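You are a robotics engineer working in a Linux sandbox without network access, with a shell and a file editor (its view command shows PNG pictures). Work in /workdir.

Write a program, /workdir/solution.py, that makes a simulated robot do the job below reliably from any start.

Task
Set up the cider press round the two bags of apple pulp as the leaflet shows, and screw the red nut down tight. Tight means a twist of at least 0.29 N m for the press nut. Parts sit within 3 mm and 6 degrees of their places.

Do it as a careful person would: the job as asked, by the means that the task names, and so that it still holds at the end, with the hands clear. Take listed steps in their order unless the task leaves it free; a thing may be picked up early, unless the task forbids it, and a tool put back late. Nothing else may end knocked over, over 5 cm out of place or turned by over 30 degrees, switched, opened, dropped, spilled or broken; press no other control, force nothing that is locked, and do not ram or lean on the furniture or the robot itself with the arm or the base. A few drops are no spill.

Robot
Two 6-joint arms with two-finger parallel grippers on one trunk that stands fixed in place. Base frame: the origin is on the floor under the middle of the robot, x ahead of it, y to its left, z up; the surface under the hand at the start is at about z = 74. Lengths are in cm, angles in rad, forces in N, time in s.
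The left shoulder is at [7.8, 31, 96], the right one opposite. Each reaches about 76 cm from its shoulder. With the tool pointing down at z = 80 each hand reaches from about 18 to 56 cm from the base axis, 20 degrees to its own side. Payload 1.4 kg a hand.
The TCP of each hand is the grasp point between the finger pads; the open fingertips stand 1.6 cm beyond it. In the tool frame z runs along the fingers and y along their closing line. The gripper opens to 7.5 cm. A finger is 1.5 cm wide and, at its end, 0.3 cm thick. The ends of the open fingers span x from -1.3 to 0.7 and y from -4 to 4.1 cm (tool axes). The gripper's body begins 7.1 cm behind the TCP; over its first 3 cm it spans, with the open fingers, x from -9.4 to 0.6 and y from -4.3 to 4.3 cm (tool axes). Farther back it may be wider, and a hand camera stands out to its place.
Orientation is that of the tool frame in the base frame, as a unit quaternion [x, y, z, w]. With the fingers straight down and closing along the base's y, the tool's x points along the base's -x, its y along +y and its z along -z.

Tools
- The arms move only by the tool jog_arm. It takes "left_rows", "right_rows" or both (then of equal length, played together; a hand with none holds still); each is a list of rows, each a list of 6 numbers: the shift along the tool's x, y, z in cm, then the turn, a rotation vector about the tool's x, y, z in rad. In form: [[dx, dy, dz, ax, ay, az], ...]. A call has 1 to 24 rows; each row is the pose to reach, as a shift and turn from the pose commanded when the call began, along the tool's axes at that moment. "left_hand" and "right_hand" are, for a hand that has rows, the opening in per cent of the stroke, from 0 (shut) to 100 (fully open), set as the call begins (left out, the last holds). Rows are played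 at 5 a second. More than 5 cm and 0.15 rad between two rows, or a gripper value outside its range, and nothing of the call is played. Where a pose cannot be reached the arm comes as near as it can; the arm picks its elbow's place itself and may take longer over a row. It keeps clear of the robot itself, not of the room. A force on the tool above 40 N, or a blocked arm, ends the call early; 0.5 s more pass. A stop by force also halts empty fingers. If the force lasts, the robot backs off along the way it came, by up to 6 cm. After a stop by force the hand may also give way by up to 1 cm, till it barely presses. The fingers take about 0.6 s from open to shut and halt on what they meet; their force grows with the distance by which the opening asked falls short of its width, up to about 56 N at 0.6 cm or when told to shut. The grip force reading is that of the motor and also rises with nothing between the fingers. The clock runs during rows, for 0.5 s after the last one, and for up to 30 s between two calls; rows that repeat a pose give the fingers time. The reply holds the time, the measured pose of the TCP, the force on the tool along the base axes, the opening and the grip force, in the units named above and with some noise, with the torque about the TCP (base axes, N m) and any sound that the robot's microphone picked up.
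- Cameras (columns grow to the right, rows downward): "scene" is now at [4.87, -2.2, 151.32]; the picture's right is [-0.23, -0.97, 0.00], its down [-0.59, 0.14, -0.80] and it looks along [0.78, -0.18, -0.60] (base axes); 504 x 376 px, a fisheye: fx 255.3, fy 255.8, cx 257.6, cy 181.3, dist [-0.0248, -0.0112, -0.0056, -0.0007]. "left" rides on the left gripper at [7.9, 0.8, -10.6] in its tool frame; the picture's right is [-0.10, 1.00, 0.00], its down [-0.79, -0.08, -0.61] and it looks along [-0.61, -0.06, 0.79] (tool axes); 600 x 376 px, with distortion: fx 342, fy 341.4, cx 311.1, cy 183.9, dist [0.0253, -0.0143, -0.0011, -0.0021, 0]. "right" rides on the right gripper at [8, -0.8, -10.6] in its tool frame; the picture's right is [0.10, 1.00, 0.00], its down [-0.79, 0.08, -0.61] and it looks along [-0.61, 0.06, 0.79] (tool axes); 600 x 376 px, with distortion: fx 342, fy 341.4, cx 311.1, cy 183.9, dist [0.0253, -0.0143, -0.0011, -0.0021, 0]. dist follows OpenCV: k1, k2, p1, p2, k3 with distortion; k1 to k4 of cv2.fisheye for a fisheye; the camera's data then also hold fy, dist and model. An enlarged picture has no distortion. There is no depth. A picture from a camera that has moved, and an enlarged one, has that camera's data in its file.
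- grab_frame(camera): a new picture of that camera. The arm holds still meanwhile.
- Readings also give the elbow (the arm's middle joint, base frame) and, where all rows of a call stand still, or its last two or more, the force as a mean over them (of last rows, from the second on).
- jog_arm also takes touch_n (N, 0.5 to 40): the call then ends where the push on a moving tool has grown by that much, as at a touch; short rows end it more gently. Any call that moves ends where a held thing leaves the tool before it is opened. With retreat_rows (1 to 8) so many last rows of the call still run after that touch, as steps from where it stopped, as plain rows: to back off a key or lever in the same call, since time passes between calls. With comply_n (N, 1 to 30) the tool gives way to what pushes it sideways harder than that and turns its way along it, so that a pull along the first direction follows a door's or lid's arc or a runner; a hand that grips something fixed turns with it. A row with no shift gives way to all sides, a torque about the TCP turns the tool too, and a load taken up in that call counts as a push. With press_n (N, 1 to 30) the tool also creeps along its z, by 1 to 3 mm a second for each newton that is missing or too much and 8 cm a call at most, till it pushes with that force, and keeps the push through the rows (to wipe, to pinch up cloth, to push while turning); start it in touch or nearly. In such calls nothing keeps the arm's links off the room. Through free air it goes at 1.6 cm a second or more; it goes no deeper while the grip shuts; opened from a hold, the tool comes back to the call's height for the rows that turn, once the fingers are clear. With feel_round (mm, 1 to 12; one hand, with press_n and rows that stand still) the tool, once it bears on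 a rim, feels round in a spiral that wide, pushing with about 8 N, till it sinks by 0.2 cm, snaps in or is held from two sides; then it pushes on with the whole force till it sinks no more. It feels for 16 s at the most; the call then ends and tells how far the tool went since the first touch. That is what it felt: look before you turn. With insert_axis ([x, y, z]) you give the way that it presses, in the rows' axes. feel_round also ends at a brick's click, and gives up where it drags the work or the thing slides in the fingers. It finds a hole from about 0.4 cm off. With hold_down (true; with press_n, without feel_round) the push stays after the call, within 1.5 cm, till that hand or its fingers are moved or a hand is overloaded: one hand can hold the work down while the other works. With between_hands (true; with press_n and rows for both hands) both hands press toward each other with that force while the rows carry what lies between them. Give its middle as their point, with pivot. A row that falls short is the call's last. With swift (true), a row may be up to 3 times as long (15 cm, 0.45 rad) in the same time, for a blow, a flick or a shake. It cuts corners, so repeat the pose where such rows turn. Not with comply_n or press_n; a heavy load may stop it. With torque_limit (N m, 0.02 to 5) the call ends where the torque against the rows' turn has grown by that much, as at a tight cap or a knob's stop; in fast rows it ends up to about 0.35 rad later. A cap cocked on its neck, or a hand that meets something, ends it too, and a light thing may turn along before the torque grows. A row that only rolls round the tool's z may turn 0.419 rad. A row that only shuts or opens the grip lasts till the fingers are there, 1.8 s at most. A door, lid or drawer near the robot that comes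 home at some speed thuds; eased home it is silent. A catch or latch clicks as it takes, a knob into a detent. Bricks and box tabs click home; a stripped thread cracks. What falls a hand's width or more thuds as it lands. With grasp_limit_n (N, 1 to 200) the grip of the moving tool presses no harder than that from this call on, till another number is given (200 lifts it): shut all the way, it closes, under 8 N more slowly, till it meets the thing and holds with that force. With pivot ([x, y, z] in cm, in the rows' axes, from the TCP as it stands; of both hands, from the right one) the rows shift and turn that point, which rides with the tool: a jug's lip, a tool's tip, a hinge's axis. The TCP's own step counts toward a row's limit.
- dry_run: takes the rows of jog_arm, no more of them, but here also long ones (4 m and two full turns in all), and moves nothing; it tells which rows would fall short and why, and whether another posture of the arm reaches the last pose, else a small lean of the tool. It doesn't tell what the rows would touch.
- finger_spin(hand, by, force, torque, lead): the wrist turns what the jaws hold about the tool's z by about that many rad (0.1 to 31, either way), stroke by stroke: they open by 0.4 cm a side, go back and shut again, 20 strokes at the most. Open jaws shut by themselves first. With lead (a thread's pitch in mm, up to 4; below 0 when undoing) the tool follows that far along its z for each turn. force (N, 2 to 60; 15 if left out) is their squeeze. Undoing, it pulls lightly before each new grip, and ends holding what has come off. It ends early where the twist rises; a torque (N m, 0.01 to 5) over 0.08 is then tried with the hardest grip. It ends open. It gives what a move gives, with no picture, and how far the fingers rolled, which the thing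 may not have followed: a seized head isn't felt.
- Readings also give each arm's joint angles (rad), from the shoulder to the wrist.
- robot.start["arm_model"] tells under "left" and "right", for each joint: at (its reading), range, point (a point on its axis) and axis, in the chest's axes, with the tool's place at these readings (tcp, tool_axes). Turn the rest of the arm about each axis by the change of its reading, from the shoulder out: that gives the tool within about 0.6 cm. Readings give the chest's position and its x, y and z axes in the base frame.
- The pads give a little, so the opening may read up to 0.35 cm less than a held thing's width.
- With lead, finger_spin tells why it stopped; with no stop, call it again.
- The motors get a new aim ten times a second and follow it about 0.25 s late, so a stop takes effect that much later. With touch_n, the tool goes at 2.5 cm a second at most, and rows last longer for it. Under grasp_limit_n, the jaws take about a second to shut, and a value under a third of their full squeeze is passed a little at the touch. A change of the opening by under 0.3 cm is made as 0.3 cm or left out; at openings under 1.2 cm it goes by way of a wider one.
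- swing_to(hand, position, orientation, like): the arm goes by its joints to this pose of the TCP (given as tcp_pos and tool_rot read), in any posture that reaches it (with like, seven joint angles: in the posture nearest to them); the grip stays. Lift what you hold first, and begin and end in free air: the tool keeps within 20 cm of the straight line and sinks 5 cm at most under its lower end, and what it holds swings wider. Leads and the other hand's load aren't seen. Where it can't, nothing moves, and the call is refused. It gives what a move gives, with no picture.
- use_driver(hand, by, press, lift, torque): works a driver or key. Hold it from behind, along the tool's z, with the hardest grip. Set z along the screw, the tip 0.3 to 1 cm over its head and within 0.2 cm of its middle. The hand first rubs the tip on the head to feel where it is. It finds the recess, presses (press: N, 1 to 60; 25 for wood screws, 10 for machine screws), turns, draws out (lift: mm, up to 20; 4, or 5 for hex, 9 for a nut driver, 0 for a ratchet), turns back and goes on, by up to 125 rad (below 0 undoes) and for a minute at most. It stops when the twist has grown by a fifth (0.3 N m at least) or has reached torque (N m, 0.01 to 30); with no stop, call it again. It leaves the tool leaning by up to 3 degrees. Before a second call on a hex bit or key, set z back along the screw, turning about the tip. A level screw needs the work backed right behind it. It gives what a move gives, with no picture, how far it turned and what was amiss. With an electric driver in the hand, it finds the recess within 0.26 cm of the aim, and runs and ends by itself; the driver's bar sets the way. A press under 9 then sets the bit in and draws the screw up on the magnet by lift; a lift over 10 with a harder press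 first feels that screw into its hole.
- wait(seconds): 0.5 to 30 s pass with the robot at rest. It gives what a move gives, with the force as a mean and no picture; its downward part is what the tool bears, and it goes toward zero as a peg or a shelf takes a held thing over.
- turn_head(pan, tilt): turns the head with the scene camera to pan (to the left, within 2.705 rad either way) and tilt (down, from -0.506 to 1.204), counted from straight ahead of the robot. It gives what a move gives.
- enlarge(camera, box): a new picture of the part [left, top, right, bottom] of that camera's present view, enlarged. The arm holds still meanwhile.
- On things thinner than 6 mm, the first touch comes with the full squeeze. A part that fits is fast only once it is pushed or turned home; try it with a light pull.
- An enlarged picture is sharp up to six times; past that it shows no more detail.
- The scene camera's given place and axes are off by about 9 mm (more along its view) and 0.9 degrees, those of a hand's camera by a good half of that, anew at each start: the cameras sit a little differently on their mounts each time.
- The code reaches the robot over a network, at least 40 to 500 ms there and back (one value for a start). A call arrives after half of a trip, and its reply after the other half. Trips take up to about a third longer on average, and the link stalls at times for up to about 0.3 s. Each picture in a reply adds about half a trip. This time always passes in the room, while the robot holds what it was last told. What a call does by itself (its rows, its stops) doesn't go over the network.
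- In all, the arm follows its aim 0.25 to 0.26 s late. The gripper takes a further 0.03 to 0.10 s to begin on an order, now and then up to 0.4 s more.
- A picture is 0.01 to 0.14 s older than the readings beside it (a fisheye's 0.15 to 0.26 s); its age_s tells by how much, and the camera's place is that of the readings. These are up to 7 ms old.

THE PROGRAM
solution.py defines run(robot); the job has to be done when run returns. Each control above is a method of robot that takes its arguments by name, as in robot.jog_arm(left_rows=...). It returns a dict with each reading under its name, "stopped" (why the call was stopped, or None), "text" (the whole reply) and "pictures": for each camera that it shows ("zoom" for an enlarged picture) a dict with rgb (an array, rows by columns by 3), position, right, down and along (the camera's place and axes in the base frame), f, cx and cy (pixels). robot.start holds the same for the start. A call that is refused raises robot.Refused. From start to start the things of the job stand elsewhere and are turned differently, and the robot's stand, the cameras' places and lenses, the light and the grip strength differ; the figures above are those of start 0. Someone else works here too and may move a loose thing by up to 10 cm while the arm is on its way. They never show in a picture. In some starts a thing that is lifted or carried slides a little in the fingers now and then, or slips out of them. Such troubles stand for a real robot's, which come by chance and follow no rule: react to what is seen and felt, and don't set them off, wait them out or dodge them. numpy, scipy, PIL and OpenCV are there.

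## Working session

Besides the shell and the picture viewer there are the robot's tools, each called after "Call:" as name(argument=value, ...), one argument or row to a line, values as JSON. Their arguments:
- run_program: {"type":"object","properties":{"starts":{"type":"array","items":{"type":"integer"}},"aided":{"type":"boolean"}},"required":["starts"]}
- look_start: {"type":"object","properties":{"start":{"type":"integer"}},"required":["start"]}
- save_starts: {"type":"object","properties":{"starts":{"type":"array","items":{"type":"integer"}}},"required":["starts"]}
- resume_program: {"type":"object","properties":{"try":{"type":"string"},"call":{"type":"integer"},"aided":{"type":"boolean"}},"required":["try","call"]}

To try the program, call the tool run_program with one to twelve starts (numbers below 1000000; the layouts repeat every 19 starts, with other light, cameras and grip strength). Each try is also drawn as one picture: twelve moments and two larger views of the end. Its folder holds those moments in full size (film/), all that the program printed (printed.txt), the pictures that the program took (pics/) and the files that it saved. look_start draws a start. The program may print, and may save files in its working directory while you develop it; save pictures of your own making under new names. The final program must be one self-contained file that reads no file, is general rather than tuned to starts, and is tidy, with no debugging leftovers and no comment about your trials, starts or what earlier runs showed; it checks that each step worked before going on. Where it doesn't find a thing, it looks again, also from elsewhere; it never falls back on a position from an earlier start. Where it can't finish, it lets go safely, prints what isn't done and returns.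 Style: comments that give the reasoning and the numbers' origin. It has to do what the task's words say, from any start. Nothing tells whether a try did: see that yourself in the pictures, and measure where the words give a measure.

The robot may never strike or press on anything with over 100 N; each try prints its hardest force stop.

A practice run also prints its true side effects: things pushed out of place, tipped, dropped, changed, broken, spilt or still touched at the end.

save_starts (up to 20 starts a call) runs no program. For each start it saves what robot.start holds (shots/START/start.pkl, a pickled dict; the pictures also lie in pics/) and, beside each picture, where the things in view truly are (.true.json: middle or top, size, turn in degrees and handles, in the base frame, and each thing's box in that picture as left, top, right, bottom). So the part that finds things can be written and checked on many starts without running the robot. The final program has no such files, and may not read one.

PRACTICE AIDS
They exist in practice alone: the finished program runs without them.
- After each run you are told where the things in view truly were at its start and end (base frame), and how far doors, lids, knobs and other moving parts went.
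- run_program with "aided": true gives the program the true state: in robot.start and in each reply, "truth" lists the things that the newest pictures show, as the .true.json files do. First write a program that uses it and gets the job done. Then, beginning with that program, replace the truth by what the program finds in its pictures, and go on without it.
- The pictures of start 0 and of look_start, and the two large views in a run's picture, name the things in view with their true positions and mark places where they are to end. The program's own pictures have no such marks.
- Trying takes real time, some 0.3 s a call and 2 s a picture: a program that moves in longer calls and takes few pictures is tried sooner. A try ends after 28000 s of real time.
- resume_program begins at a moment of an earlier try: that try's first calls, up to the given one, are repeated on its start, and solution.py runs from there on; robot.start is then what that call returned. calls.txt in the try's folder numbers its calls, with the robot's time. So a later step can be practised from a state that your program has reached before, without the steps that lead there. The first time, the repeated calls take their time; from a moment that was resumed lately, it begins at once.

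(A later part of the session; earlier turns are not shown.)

```bash
cd /workdir && cat src/c_parts.py src/d_survey.py
```

```text
# --------------------------------------------------------------------------
# The parts of the press. Their sizes are fitted to enlarged pictures of them;
# each part's origin is the middle of its box, with z up as it sits in the press.
# --------------------------------------------------------------------------

TABLE = 74.0            # the table's top
TRAY = TABLE + 0.4      # the floor of the trays
PAN_FLOOR = 3.3         # heights in the pan's frame: origin on the table under the spindle,
SLOT_TOP = 4.82         # y towards the tab
SPINDLE_TOP = 19.7
THREAD_START = 18.95     # where the nut's underside comes to rest before it is turned
SLOT_RING = 7.12        # the middle of the slots, from the spindle


def pan_shape():
    s = Shape(0.4)
    s.cylinder(11.2, 0, PAN_FLOOR - 0.02, rims=()).cylinder(11.23, PAN_FLOOR, 5.09, bore=10.89, rims=())
    s.arc(11.23, 5.09, 1)
    s.arc(10.89, 5.09, 1, -1)
    s.shade = 1
    for k in range(10):
        frame = flat(yaw=rad(36 * k))
        for y in (SLOT_RING - 0.8, SLOT_RING + 0.8):
            s.box((-1.7, y - 0.13, PAN_FLOOR), (1.7, y + 0.13, SLOT_TOP), frame=frame, edges=None)
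            for side in (-1, 1):    # blur makes a bright wall look a little thicker than it is
                s.line((-1.7, y + side * 0.17, SLOT_TOP), (1.7, y + side * 0.17, SLOT_TOP),
                       EZ, side * EY, frame=frame)
        s.box((-0.35, 6.83, PAN_FLOOR), (0.35, 8.16, SLOT_TOP), frame=flat(yaw=rad(36 * k + 18)), edges="top")
    s.shade = 0
    s.cylinder(0.7, PAN_FLOOR, SPINDLE_TOP - 0.4, rims=(-1,))
    s.cylinder(0.56, SPINDLE_TOP - 0.4, SPINDLE_TOP, rims=(1,))
    s.box((-2.22, 11.1, 4.5), (2.22, 13.05, 4.9), edges="top")
    s.cylinder(0.65, 11.2, 13.0, frame=pose(rot(np.pi / 2 * EX), (0, 0, 3.94)), rims=(1,))
    return s.finish(21)


def bag_shape():
    """A round cushion, cut flat 1 cm from its axis and domed above and below."""
    rings = []
    for z, r, chord in ((0, 4.2, 2.2), (0.45, 5.62, 1.12), (1.45, 5.82, 1.0),
                        (5.0, 5.85, 0.98), (6.2, 5.7, 1.13), (6.5, 4.2, 2.2)):
        a = np.linspace(np.arcsin(chord / r), np.pi - np.arcsin(chord / r), 13)
        rings.append(np.c_[0.985 * r * np.cos(a), r * np.sin(a) - 3.4, np.full(13, z - 3.25)])
    return Shape(0.4).loft(rings[1:-1]).hull(rings).finish(7.5)


def hoop_shape():
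    s = Shape(0.4)
    s.cylinder(8.45, 0.6, 0.9, bore=6.89, rims=(1,)).cylinder(8.45, -0.9, 0.9, bore=8.1, rims=())
    s.arc(8.45, -0.9, -1)
    return s.finish(8.6)


def board_shape():
    s = Shape().half_disc(6.26, 0.9, -0.75, 0.75, frame=shift(y=-3.55))
    return s.box((-0.81, -1.7, 0.75), (0.81, 1.72, 2.55), 0.08).finish(7)


def nut_shape():
    s = Shape(0.2).cylinder(1.66, -1.38, 1.38, bore=0.755)
    for side in (-1, 1):
        s.cylinder(0.545, 1.6, 4.95, radius=0.2, frame=pose(rot(side * np.pi / 2 * EY), 0.52 * EZ), rims=(1,))
    return s.finish(5.2)


def box_shape(size, radius=0.0, bore=None):
    half = np.array(size) / 2
    return Shape().box(-half, half, radius, bore).finish(np.linalg.norm(half))


def surface_points(shape, spacing=0.45):
    """Points on a shape's edges, about evenly spread: they stand for it in clearance tests."""
    E = shape.edges
    points = E[:, :3] + unit(E[:, 6:9] + E[:, 9:12]) * E[:, 12:13]
    return points[np.unique(np.rint(points / spacing), axis=0, return_index=True)[1]]


PAD = np.array([-0.3, 0.0, 0.9])    # the middle of the finger pads, in the tool's frame


def pinches(width, axis, sites, frames=(np.eye(4),)):
    """Grips that close along an axis of the part: the tool's pose on it, the width, and a cost.

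    sites: where the pads' middle may lie, each with its cost. The fingers may come from all round.
    """
    grips = []
    for frame, (*site, cost), y, angle in itertools.product(frames, sites, (axis, -axis), rad(np.arange(0, 360, 12))):
        z = rot(angle * axis) @ -(EZ if abs(axis[2]) < 0.5 else EX)
        grips.append((frame @ pose(np.c_[np.cross(y, z), y, z], site) @ shift(*-PAD), width, cost))
    return grips


def ring(step):
    return [turned(about_z=angle) for angle in np.arange(0, 360, step)]


class Kind:
    """What is known of one sort of part.

    colour: which of a view's colour masks its pixels pass.
    rests: the ways it can lie, the usual one first, each with the angle after which it looks the same again.
    alike: the turns that leave it as it is.
    squeeze: the grip force for it, N.
    hollow: whether one looks through it at its middle.
    sunk: the level up to which a holder may hide it while it stands.
    """

    def __init__(self, name, count, shape, colour, rests, alike=(np.eye(4),), grips=(),
                 squeeze=200, hollow=False, sunk=None):
        self.name, self.count, self.shape, self.colour = name, count, shape, colour
        self.rests = [(shift(z=height) @ turned(*turn), period) for turn, height, period in rests]
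        self.alike, self.squeeze, self.hollow, self.sunk = np.array(alike), squeeze, hollow, sunk
        self.points = surface_points(shape)
        if grips:
            self.grips, self.widths, self.costs = map(np.array, zip(*grips))


UPRIGHT, ON_FRONT, ON_SIDE, UPSIDE_DOWN = (0, 0, 0), (90, 0, 0), (0, 90, 0), (180, 0, 0)
BOX_TURNS = [np.eye(4), turned(180, 0, 0), turned(0, 180, 0), turned(0, 0, 180)]
BOTH_ENDS = [np.eye(4), turned(0, 0, 180)]

PAN = Kind("pan", 1, pan_shape(), "red", [], hollow=True,
           grips=[grip for grip in pinches(0.34, EY, [(0, 11.06, 4.75, 0)], ring(9)) if grip[0][2, 2] < -0.7])
BAG = Kind("bag", 2, bag_shape(), "pale", [(UPRIGHT, 3.25, 360), (ON_FRONT, 2.4, 180)],
           [np.eye(4), turned(0, 180, 0)], squeeze=20,
           grips=[grip for x, width in ((0, 4.85), (1.2, 4.8), (2.2, 4.6), (3.0, 4.3))
                  for grip in pinches(width, EY, [(x, width / 2 - 2.4, 0.9, 0.5 * x)], [np.eye(4), turned(0, 180, 0)])
                  + pinches(width, EY, [(-x, width / 2 - 2.4, 0.9, 0.5 * x)], [np.eye(4), turned(0, 180, 0)])])
STAVE = Kind("stave", 10, box_shape((3.45, 1.2, 9.0), 0.15), "wood",
             [(UPRIGHT, 4.5, 180), (ON_FRONT, 0.6, 180), (ON_SIDE, 1.725, 180)], BOX_TURNS,
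             pinches(1.2, EY, [(0, 0, 3.2, 0), (-0.8, 0, 3.6, 0.5), (0.8, 0, 3.6, 0.5)], BOX_TURNS[:2])
             + pinches(3.45, EX, [(0, 0, 3.4, 1.0), (0, 0, 3.9, 1.5), (0, 0.35, 2.8, 2), (0, -0.35, 2.8, 2)],
                       BOX_TURNS[:2]),
             sunk=TRAY + 1.4)
HOOP = Kind("hoop", 1, hoop_shape(), "grey", [(UPRIGHT, 0.9, 1)], ring(20),
            pinches(1.56, EY, [(0, 7.67, 0.6, 0)], ring(20)), hollow=True)
BOARD = Kind("half board", 2, board_shape(), "pale", [(UPRIGHT, 0.75, 360)],
             grips=pinches(1.62, EX, [(0, 0, 1.85, 0), (0, -0.9, 1.85, 0.4), (0, 0.9, 1.85, 0.6),
                                      (0, 0, 2.2, 1.0), (0, -0.8, 2.2, 1.2)])
             + pinches(3.42, EY, [(0, 0, 1.85, 0.8)]))
BLOCK = Kind("block", 2, box_shape((2.4, 8.57, 3.0), 0.08), "wood",
             [(UPRIGHT, 1.5, 180), (ON_SIDE, 1.2, 180)], BOX_TURNS,
             pinches(2.4, EX, [(0, y, z, 0.2 * y + z - 0.4) for y in (0, 2, 3.3) for z in (0.4, 1.1)], BOX_TURNS)
             + pinches(3.0, EZ, [(0, y, 0, 1.0) for y in (-3, 0, 3)]))
CROSS = Kind("drilled block", 1, box_shape((10.4, 4.04, 2.15), bore=0.785), "pale",
             [(UPRIGHT, 1.075, 180), (ON_FRONT, 2.02, 180)], BOX_TURNS,
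             pinches(4.04, EY, [(x, 0, 0.15, 0.3 * x) for x in (0, 2.2, 4.0)], BOX_TURNS)
             + pinches(2.15, EZ, [(x, 0, 0, 1.0) for x in (-3, 3)]), hollow=True)
WASHER = Kind("washer", 1, Shape(0.2).cylinder(1.98, -0.465, 0.465, bore=0.78).finish(2.1), "grey",
              [(UPRIGHT, 0.465, 1)], ring(20), pinches(3.96, EY, [(0, 0, 0.45, 0), (0, 0, 0.6, 0.5)], ring(20)[:9]),
              hollow=True)
NUT = Kind("nut", 1, nut_shape(), "red", [(UPRIGHT, 1.38, 180)], BOTH_ENDS,
           [(turned(about_z=skew) @ T, width, abs(skew) / 30) for skew in (0, -15, 15, -28, 28)
            for T, width, _ in pinches(3.32, EY, [(0, 0, 0.2, 0)])], hollow=True)
KINDS = (HOOP, BAG, BOARD, CROSS, BLOCK, STAVE, NUT, WASHER)


class Place:
    """Where a part is to go, in the frame of `base`.

    way_in: offsets in the place's own axes, by which the part comes to stand just over its seat.
    guided: whether a slot or the spindle leads it from there on.
    drop: how far over its seat it may be let go.
    graze: by how much the fingers may come closer to the press than is usual.
    turns: the turns of the part that will do.
    """

    def __init__(self, kind, T, way_in, base=None, guided=False, drop=0.0, graze=0.0, turns=None):
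        self.kind, self.T, self.way_in, self.base = kind, T, way_in, base
        self.guided, self.drop, self.graze = guided, drop, graze
        self.turns = kind.alike if turns is None else np.array(turns)
        self.thing = None

    @property
    def world(self):
        return self.T if self.base is None else self.base.world @ self.T

    def error(self, thing):
        """How far (cm) and by what angle a thing is off this place."""
        offset = inv(self.world) @ thing.world
        angle = tilt_of(offset) if len(self.turns) > 4 else gap(self.turns, offset)[1].min()
        return np.linalg.norm(offset[:3, 3]), angle


def leaflet_steps(pan):
    """The leaflet's steps 2 to 10, each a list of places; step 1 is the pan itself.

    Each part stands on the one before it, so the heights add up from the pan's floor.
    """
    bags, boards, blocks, cross, washer = PAN_FLOOR + np.cumsum([0, 6.45, 1.5, 3.0, 2.15])

    def places(kind, angles, x, y, z, *way_in, **options):
        return [Place(kind, turned(about_z=angle) @ shift(x, y, z), way_in, pan, **options) for angle in angles]

    def on_spindle(kind, foot, **options):
        rise = SPINDLE_TOP - foot
        return places(kind, [0], 0, 0, foot + kind.rests[0][0][2, 3], (0, 0, rise + 1.5), (0, 0, rise + 0.4),
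                      guided=True, **options)

    def staves(first):
        rise = SLOT_TOP - PAN_FLOOR
        return places(STAVE, first + 36 * np.arange(5), 0, SLOT_RING, PAN_FLOOR + 4.5,
                      (0, 2.0, rise + 1.8), (0, 0, rise + 0.45), guided=True)

    return [places(BAG, (0, 180), 0, 3.4, bags + 3.25, (0, 1.5, 3.8), (0, 0, 2.3)),
            staves(0), staves(180),
            # The inner finger would land on a stave, so the hoop is let go once its skirt has hold of them.
            places(HOOP, [0], 0, 0, PAN_FLOOR + 8.4, (0, 0, 10.8), (0, 0, 2.1), guided=True, drop=0.9),
            # Behind the spindle, a board can only be reached with the spindle between the fingers.
            places(BOARD, (0, 180), 0, 3.52, boards + 0.75, (0, 1.5, 4.4), (0, 0, 3.3), drop=0.3, graze=0.3),
            places(BLOCK, (0, 180), 2.8, 0, blocks + 1.5, (0.7, 0, 3.4), (0, 0, 2.2)),
            on_spindle(CROSS, cross), on_spindle(WASHER, washer),
            on_spindle(NUT, THREAD_START, turns=ring(20))]


# --------------------------------------------------------------------------
# Finding the things on the table
# --------------------------------------------------------------------------

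def fisheye_box(picture, low, high):
    """The box in a fisheye picture whose enlargement shows these tangents of the viewing angles."""
    ab = np.dstack(np.meshgrid(*np.linspace(low, high, 5).T))
    r = np.maximum(np.linalg.norm(ab, axis=-1, keepdims=True), 1e-9)
    bent = np.arctan(r) * np.polyval(np.r_[picture["dist"][::-1], 1], np.arctan(r) ** 2)
    uv = ab * bent / r * [picture["f"], picture["fy"]] + [picture["cx"], picture["cy"]]
    box = [uv[:, 0, 0].max(), uv[0, :, 1].max(), uv[:, -1, 0].min(), uv[-1, :, 1].min()]
    return np.clip(np.rint(box), 0, picture["rgb"].shape[1::-1] * 2).astype(int).tolist()


def stitch(tiles, low, high, f=1120.0):
    """One picture from several enlargements; they share their axes, so each is only scaled and shifted."""
    size = tuple(np.rint(f * np.subtract(high, low)).astype(int))
    centre = -f * np.array(low)
    total = np.zeros(size[::-1] + (4,), np.float32)
    for tile in tiles:
        scale = f / tile["f"]
        M = np.c_[scale * np.eye(2), centre - scale * np.array([tile["cx"], tile["cy"]])]
        # Weights that fade towards each tile's border leave no seams.
        fade = np.outer(*(np.minimum(np.arange(n) + 1, n - np.arange(n)) for n in tile["rgb"].shape[:2]))
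        weight = cv2.warpAffine(fade.astype(np.float32), M, size)[..., None] + 1e-6
        rgb = cv2.warpAffine(tile["rgb"], M, size, flags=cv2.INTER_CUBIC, borderMode=cv2.BORDER_REPLICATE)
        total += weight * np.dstack([rgb, np.ones_like(weight)])
    rgb = np.rint(total[..., :3] / total[..., 3:]).astype(np.uint8)
    return dict(tiles[0], rgb=rgb, f=f, fy=f, cx=centre[0], cy=centre[1])


SURE = 0.65     # a quality that chance fits to clutter or to the leaflet's drawings don't reach
WORK_AREA = np.array([[16.0, -62.0], [86.0, 62.0]])     # as much of the table as the arms can reach


def scan(view, kind, rest, period, area, level, most):
    """Slides a part's outline over the table in every turn; returns the poses that fit best."""
    step, cells = 0.32, 44                      # patches of 14 cm: the part looks alike all over one
    patches = np.ceil((area[1] - area[0]) / (step * cells)).astype(int)
    offsets = (np.indices((cells, cells)).reshape(2, -1).T - (cells - 1) / 2) * step
    camera, colour = view.camera.world, view.colours[kind.colour]
    moved = (offsets @ camera[:2, :3]).astype(np.float32)
    # Turns lie so close that no point of the outline is more than about 0.3 cm off.
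    width = np.linalg.norm(apply(rest, kind.points)[:, :2], axis=1).max()
    yaws = np.arange(0, rad(period), max(0.6 / width, rad(7.2)))
    best, best_yaw = np.zeros((2,) + tuple(patches * cells))
    node = Node(np.eye(4), kind=kind)
    for i, j in np.ndindex(*patches):
        middle = area[0] + (np.array([i, j]) * cells + (cells - 1) / 2) * step
        tops = view.project(np.c_[middle + offsets, np.full(len(offsets), level + rest[2, 3])])
        likely = np.flatnonzero(view.inside(tops) & (colour[view.pixel(tops)] | kind.hollow))
        if not len(likely):
            continue
        scores = np.zeros((len(yaws), cells * cells))
        for yaw, score in zip(yaws, scores):
            node.T = flat(*middle, level, yaw) @ rest
            outline = Outline(view, node, [node], clip=False)
            order = np.random.default_rng(0).permutation(len(outline.index))[:80]
            points = apply(inv(camera), outline.points[order]).astype(np.float32)
            slack = np.float32(0.22 * view.f[0] / max(points[:, 2].mean(), 5))
            alive, excused = likely, crowded(outline, slack)[order]
            for first, last in ((0, 7), (7, 20), (20, 80)):     # most places are given up early
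                normals = outline.normals[order[first:last]].astype(np.float32)
                p = points[first:last] + moved[alive, None]
                uv = view.in_picture(p)
                near = 1 / (1 + (view.edge_distance(uv, normals) / slack) ** 2)
                if first:
                    near *= plain(view, uv, normals, slack, colour, excused[first:last])
                score[alive] += near.sum(1)
                alive = alive[score[alive] > 0.27 * last]
            score /= len(order)
        patch = np.s_[i * cells:(i + 1) * cells, j * cells:(j + 1) * cells]
        best[patch] = scores.max(0).reshape(cells, cells)
        best_yaw[patch] = yaws[scores.argmax(0)].reshape(cells, cells)
    peaks = np.argwhere((best == cv2.dilate(best, np.ones((5, 5)))) & (best > 0.25))
    peaks = peaks[np.argsort(-best[tuple(peaks.T)])][:most]
    return [flat(*(area[0] + peak * step), level, best_yaw[tuple(peak)]) @ rest for peak in peaks]


def crowded(outline, slack):
    """Which samples have another edge of their own part close inside them."""
    inner = outline.uv - 2.2 * slack * outline.normals
    offsets = outline.uv[None] - inner[:, None]
    beside = np.abs(dot(offsets, outline.normals[:, None])) < 1.5 * slack
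    alike = np.abs(outline.normals @ outline.normals.T) > 0.9
    return (beside & alike & (np.linalg.norm(offsets, axis=-1) < 3 * slack)).any(1)


def plain(view, uv, normals, slack, colour, excused):
    """Just inside a true outline lies the part's colour, and no second edge; in clutter, edges are everywhere."""
    inner = uv - 2.2 * slack * normals
    clear = np.clip(view.edge_distance(inner, normals) / (1.5 * slack), 0.85 * excused, 1)
    return (0.3 + 0.7 * colour[view.pixel(inner)]) * (0.2 + 0.8 * clear)


def quality(outline, claimed=None):
    """How well a part explains the picture, from 0 to 1; edges claimed by other parts don't count."""
    view, normals = outline.view, outline.normals
    colour = view.colours[outline.body.kind.colour]
    weights = outline.found() * plain(view, outline.uv, normals, 2.2, colour, crowded(outline, 2.2))
    if claimed is not None:
        weights *= claimed.ravel()[view.pixel(outline.uv)] == 0
    # Shares are taken in the best and the worst direction, so that long parallel edges alone don't pass.
    # The few extra samples in the divisor count against a part of which little shows.
    worst, best = np.sort(np.linalg.eigvals(np.linalg.solve(
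        normals.T @ normals + 3 * np.eye(2), normals.T @ (normals * weights[:, None]))).real)
    return 0.7 * worst + 0.3 * best


def claim(outline, claimed):
    for uv, normal in zip(*(a[outline.found()] for a in (outline.uv, outline.normals))):
        ends = np.rint(uv + np.outer([-2.5, 2.5], normal[::-1] * [1, -1])).astype(int)
        cv2.line(claimed, ends[0], ends[1], 1, 3)


def overlap(a, b):
    """How deep two parts reach into each other."""
    T = inv(a.world) @ b.world
    if np.linalg.norm(T[:3, 3]) > a.shape.reach + b.shape.reach:
        return 0.0
    # Points drawn in by a fifth also tell when two outlines coincide.
    return -min(one.shape.distance(apply(X, other.kind.points * scale)).min()
                for one, other, X in ((a, b, T), (b, a, inv(T)))
                for scale in ((1,) if other.kind.hollow else (1, 0.8, 0.3)))


def settle(view, node, others, prior):
    """Fits a part to a view, with the others in the way; returns its outline."""
    mean = node.T
    search([Outline(view, node, others + [node])], node, prior, tries=300)
    outline = Outline(view, node, others + [node])
    refine([outline], {node: prior}, {node: mean}, (2.0, 1.5, 1.0))
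    return outline


def best_turn(view, node, others, prior):
    """A narrow part looks much alike over a range of turns: tries several, and keeps the closest fit."""
    fits, start = [], node.T
    for turn in rad([0, -12, 12, -25, 25, -40, 40]):
        node.T = pose(rot(turn * EZ) @ start[:3, :3], start[:3, 3])
        outline = settle(view, node, others, prior)
        if len(outline.index):
            offset, weight = outline.match(1.0)
            fits.append((((weight > 0) / (1 + (offset / 0.7) ** 2) - 0.45).sum(), node.T))
    node.T = max(fits, key=lambda fit: fit[0])[1] if fits else start
    return Outline(view, node, others + [node])


class Finder:
    """Looks in a view for the parts that aren't among the known bodies; fallen: also lying or leaning ones."""

    def __init__(self, view, known, fallen):
        self.view, self.known, self.fallen = view, list(known), fallen
        self.claimed = np.zeros(view.size[::-1], np.uint8)
        for body in known:
            claim(Outline(view, body, known), self.claimed)
        self.trials = []
        for kind in KINDS:
            for rest, period in kind.rests[:None if fallen else 1] * (self.missing(kind) > 0):
                for T in scan(view, kind, rest, period, WORK_AREA, TRAY, 24 + 3 * self.missing(kind)):
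                    node = Node(T, kind=kind)
                    node.quality = quality(settle(view, node, known, self.prior(node)), self.claimed)
                    if kind is STAVE and 0.25 < node.quality < 0.7:
                        node.quality = quality(best_turn(view, node, known, self.prior(node)), self.claimed)
                    if node.quality > 0.2 and all(overlap(node, body) < 0.3 for body in known):
                        self.trials.append(node)

    def missing(self, kind):
        return kind.count - sum(body.kind is kind for body in self.known)

    def prior(self, node):
        lean = 8 if self.fallen else 0
        return spread((0.3, 0.3, 1.0 if self.fallen else 0.0), (lean, lean, 6), node.T)

    def accept(self, least, fence=None):
        """Takes the trials that are good enough, the best first, unless they lie behind the fence."""
        view, found = self.view, []
        trials = [node for node in self.trials
                  if fence is None or fence.shape.distance(node.T[None, :3, 3])[0] > 0]
        while trials and max(node.quality for node in trials) > least:
            best = max(trials, key=lambda node: node.quality)
            found.append(best)
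            self.known.append(best)
            claim(Outline(view, best, self.known), self.claimed)
            trials = [node for node in trials if self.missing(node.kind) and overlap(node, best) < 0.3]
            for node in trials:     # those near it are judged anew, as it may hide some of them
                if gap(node.T, best.T)[0] < 12:
                    outline = Outline(view, node, self.known + [node])
                    refine([outline], {node: self.prior(node)}, windows=(1.5, 1.0))
                    node.quality = quality(outline, self.claimed)
        self.trials = trials
        for node in found:
            if node.kind is STAVE:
                best_turn(view, node, [body for body in self.known if body is not node], self.prior(node))
            # It may stand on a tray or beside one, and so lie nearer or farther along the line of sight.
            sight = node.T[:3, :3].T @ unit(node.T[:3, 3] - view.camera.world[:3, 3])
            lean = 5 if self.fallen else 0.3
            node.doubt = np.c_[spread((0.15, 0.15, 0.05), (lean, lean, 4), node.T), 0.4 * np.r_[sight, 0, 0, 0]]
        return found


def face_pan(view, pan, others):
    """The ten slots look alike, so only the tab and the spout tell which way the pan faces."""
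    start, counts = pan.T, []
    for T in ring(36):
        pan.T = start @ T
        outline = Outline(view, pan, list(others) + [pan])
        counts.append((outline.found() & (np.abs(PAN.shape.edges[outline.index, 1]) > 11.4)).sum())
    counts[0] += 3      # a draw leaves it as it was
    pan.T = start @ ring(36)[np.argmax(counts)]


def find_pan(view, pan, others, level_camera):
    """Moves the pan, with what is in it, to the largest red patch; tells whether its outline fits there."""
    red = view.colours["red"].reshape(view.size[::-1]).astype(np.uint8)
    count, labels, stats, _ = cv2.connectedComponentsWithStats(cv2.morphologyEx(red, cv2.MORPH_CLOSE, np.ones((15, 15))))
    if count < 2:
        return False
    uv = np.argwhere(labels == 1 + stats[1:, cv2.CC_STAT_AREA].argmax())[::7, ::-1]
    ground = view.on_level(uv.astype(float), TABLE + 4.5)[:, :2]
    middle = (ground.min(0) + ground.max(0)) / 2
    poses = scan(view, PAN, np.eye(4), 36, middle + [[-7], [7]], TABLE, 1)
    if not poses:
        return False
    pan.T = poses[0]
    bodies = list(others) + [pan]
    # With the camera not yet levelled, the pan seems tilted, and nearer or farther than it is.
    sight = pan.T[:3, :3].T @ unit(pan.T[:3, 3] - view.camera.world[:3, 3])
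    loose = np.c_[spread((0.3, 0.3, 0), (1, 1, 3)), 1.5 * np.r_[sight, 0, 0, 0]]
    prior = loose if level_camera else spread((0.3, 0.3, 0), (0, 0, 3))
    fits = []
    for turn in rad([0, -12, 12]):
        pan.T = poses[0] @ flat(yaw=turn)
        for scale in (1, 0.3):
            search([Outline(view, pan, bodies)], pan, scale * prior)
        outline = Outline(view, pan, bodies)
        refine([outline], {pan: prior})
        fits.append((agreement([outline])[0], pan.T))
    pan.T = max(fits, key=lambda fit: fit[0])[1]
    face_pan(view, pan, others)
    outline = Outline(view, pan, bodies)
    refine([outline], {pan: prior})
    if agreement([outline])[0] < 0.55:
        return False
    if level_camera:
        eye = view.camera.T[:3, 3]
        upright = pose(rot(np.cross(pan.T[:3, 2], EZ)))
        C = shift(*eye) @ upright @ shift(*-eye)
        C = shift(z=TABLE - (C @ pan.T)[2, 3]) @ C
        view.camera.T, pan.T = C @ view.camera.T, C @ pan.T
    return True


def find_fence(view, pan, things):
    """The foot of what stands behind the work, the leaflet above all, as a row of posts.

    It is whatever isn't wood and hangs together with the picture's upper edge.
    """
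    other = (~view.colours["wood"]).reshape(view.size[::-1]).astype(np.uint8)
    other = cv2.morphologyEx(other, cv2.MORPH_CLOSE, np.ones((5, 5)))
    other[int(view.project(pan.T[None, :3, 3])[0, 1]):] = 0      # what is nearer than the pan doesn't count
    for thing in [pan] + things:    # the parts and the tray round them are no part of it
        for uv in view.project(apply(thing.world, thing.kind.points[::5])):
            cv2.circle(other, np.rint(uv).astype(int), 45, 0, -1)
    labels = cv2.connectedComponents(cv2.morphologyEx(other, cv2.MORPH_OPEN, np.ones((13, 13))))[1]
    uv = np.argwhere(np.isin(labels, labels[0]) & (labels > 0))[::3, ::-1]
    feet, fence = view.on_level(uv.astype(float), TABLE), Shape()
    for y in np.arange(-75, 30, 3.0):
        x = feet[np.abs(feet[:, 1] - y) < 1.5, 0].min(initial=95)
        fence.box((x, y - 1.5, TABLE), (x + 12, y + 1.5, TABLE + 8), edges=None)
        fence.box((x + 1.5, y - 1.5, TABLE), (x + 12, y + 1.5, TABLE + 27), edges=None)    # it leans back
    return Node(np.eye(4), shape=fence.finish(200))


def table_edge(view, pan, farthest):
    """The x of the table's front edge: the first line nearer than `farthest` that crosses the lane between the trays."""
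    xs, ys = np.arange(farthest, farthest - 9, -0.1), pan.T[1, 3] + np.arange(-10, 10, 0.2)
    uv = view.project(np.stack(np.broadcast_arrays(xs[:, None], ys, TABLE), -1))
    lines = (view.edge_distance(uv, np.array([0.0, 1.0])) < 2.5).mean(1) > 0.7
    return xs[lines.argmax()] if lines.any() else farthest - 2


class Ground:
    """Where the table or a tray is bare, within an area that is known to be table."""

    CELL = 0.5

    def __init__(self, view, bodies, area):
        self.low = area[0]
        self.cells = np.dstack(np.meshgrid(*(np.arange(a, b, self.CELL) for a, b in area.T), indexing="ij"))
        wood = cv2.medianBlur(view.colours["table"].reshape(view.size[::-1]).astype(np.uint8), 7).ravel() > 0
        # A tray's floor is plain; its rim and its holders show edges.
        smooth = cv2.dilate(view.ridge.astype(np.uint8), np.ones((7, 7))).ravel() == 0
        self.bare = {}
        for level, mask in ((TRAY, smooth & ~view.colours["wood"]), (TABLE, wood)):
            points = self.points(level)
            uv = view.project(points)
            seen = view.inside(uv) & (view.first_hit(points - view.camera.world[:3, 3], bodies)[1] < 0)
            self.bare[level] = seen & mask[view.pixel(uv)]

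    def points(self, level):
        return np.dstack([self.cells, np.full(self.cells.shape[:2], level)]).reshape(-1, 3)

    def spots(self, thing):
        """The poses in which a thing would stand on bare ground with 0.6 cm to spare."""
        rest, period = thing.kind.rests[0]
        foot = apply(rest, thing.kind.points)[:, :2]
        foot = np.r_[foot[ConvexHull(foot).vertices], foot[::5] * 0.6, foot[::9]]
        xy = self.cells[::2, ::2].reshape(-1, 2)
        # The ground that it covers now is bare too once it is lifted, unless it stands in a holder.
        own = thing.shape.distance(apply(inv(thing.world), self.points(TRAY + 1))) < 0.9
        own &= thing.parent is None and not thing.kind.sunk
        found = []
        for level, bare in self.bare.items():
            bare = (bare | (own & (level == TRAY))).reshape(self.cells.shape[:2])
            room = cv2.distanceTransform(np.pad(bare, 1).astype(np.uint8), cv2.DIST_L2, 5) * self.CELL
            for yaw in rad(np.arange(0, period, 15)):
                index = np.rint((xy[:, None] + foot @ rot(yaw * EZ)[:2, :2].T - self.low) / self.CELL).astype(int) + 1
                index = index.clip(0, np.array(room.shape) - 1)
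                fits = xy[room[index[..., 0], index[..., 1]].min(1) > 0.6 + self.CELL / 2]
                found.append(pose(rot(yaw * EZ), np.c_[fits, np.full(len(fits), level)]) @ rest)
        return np.concatenate(found)
```

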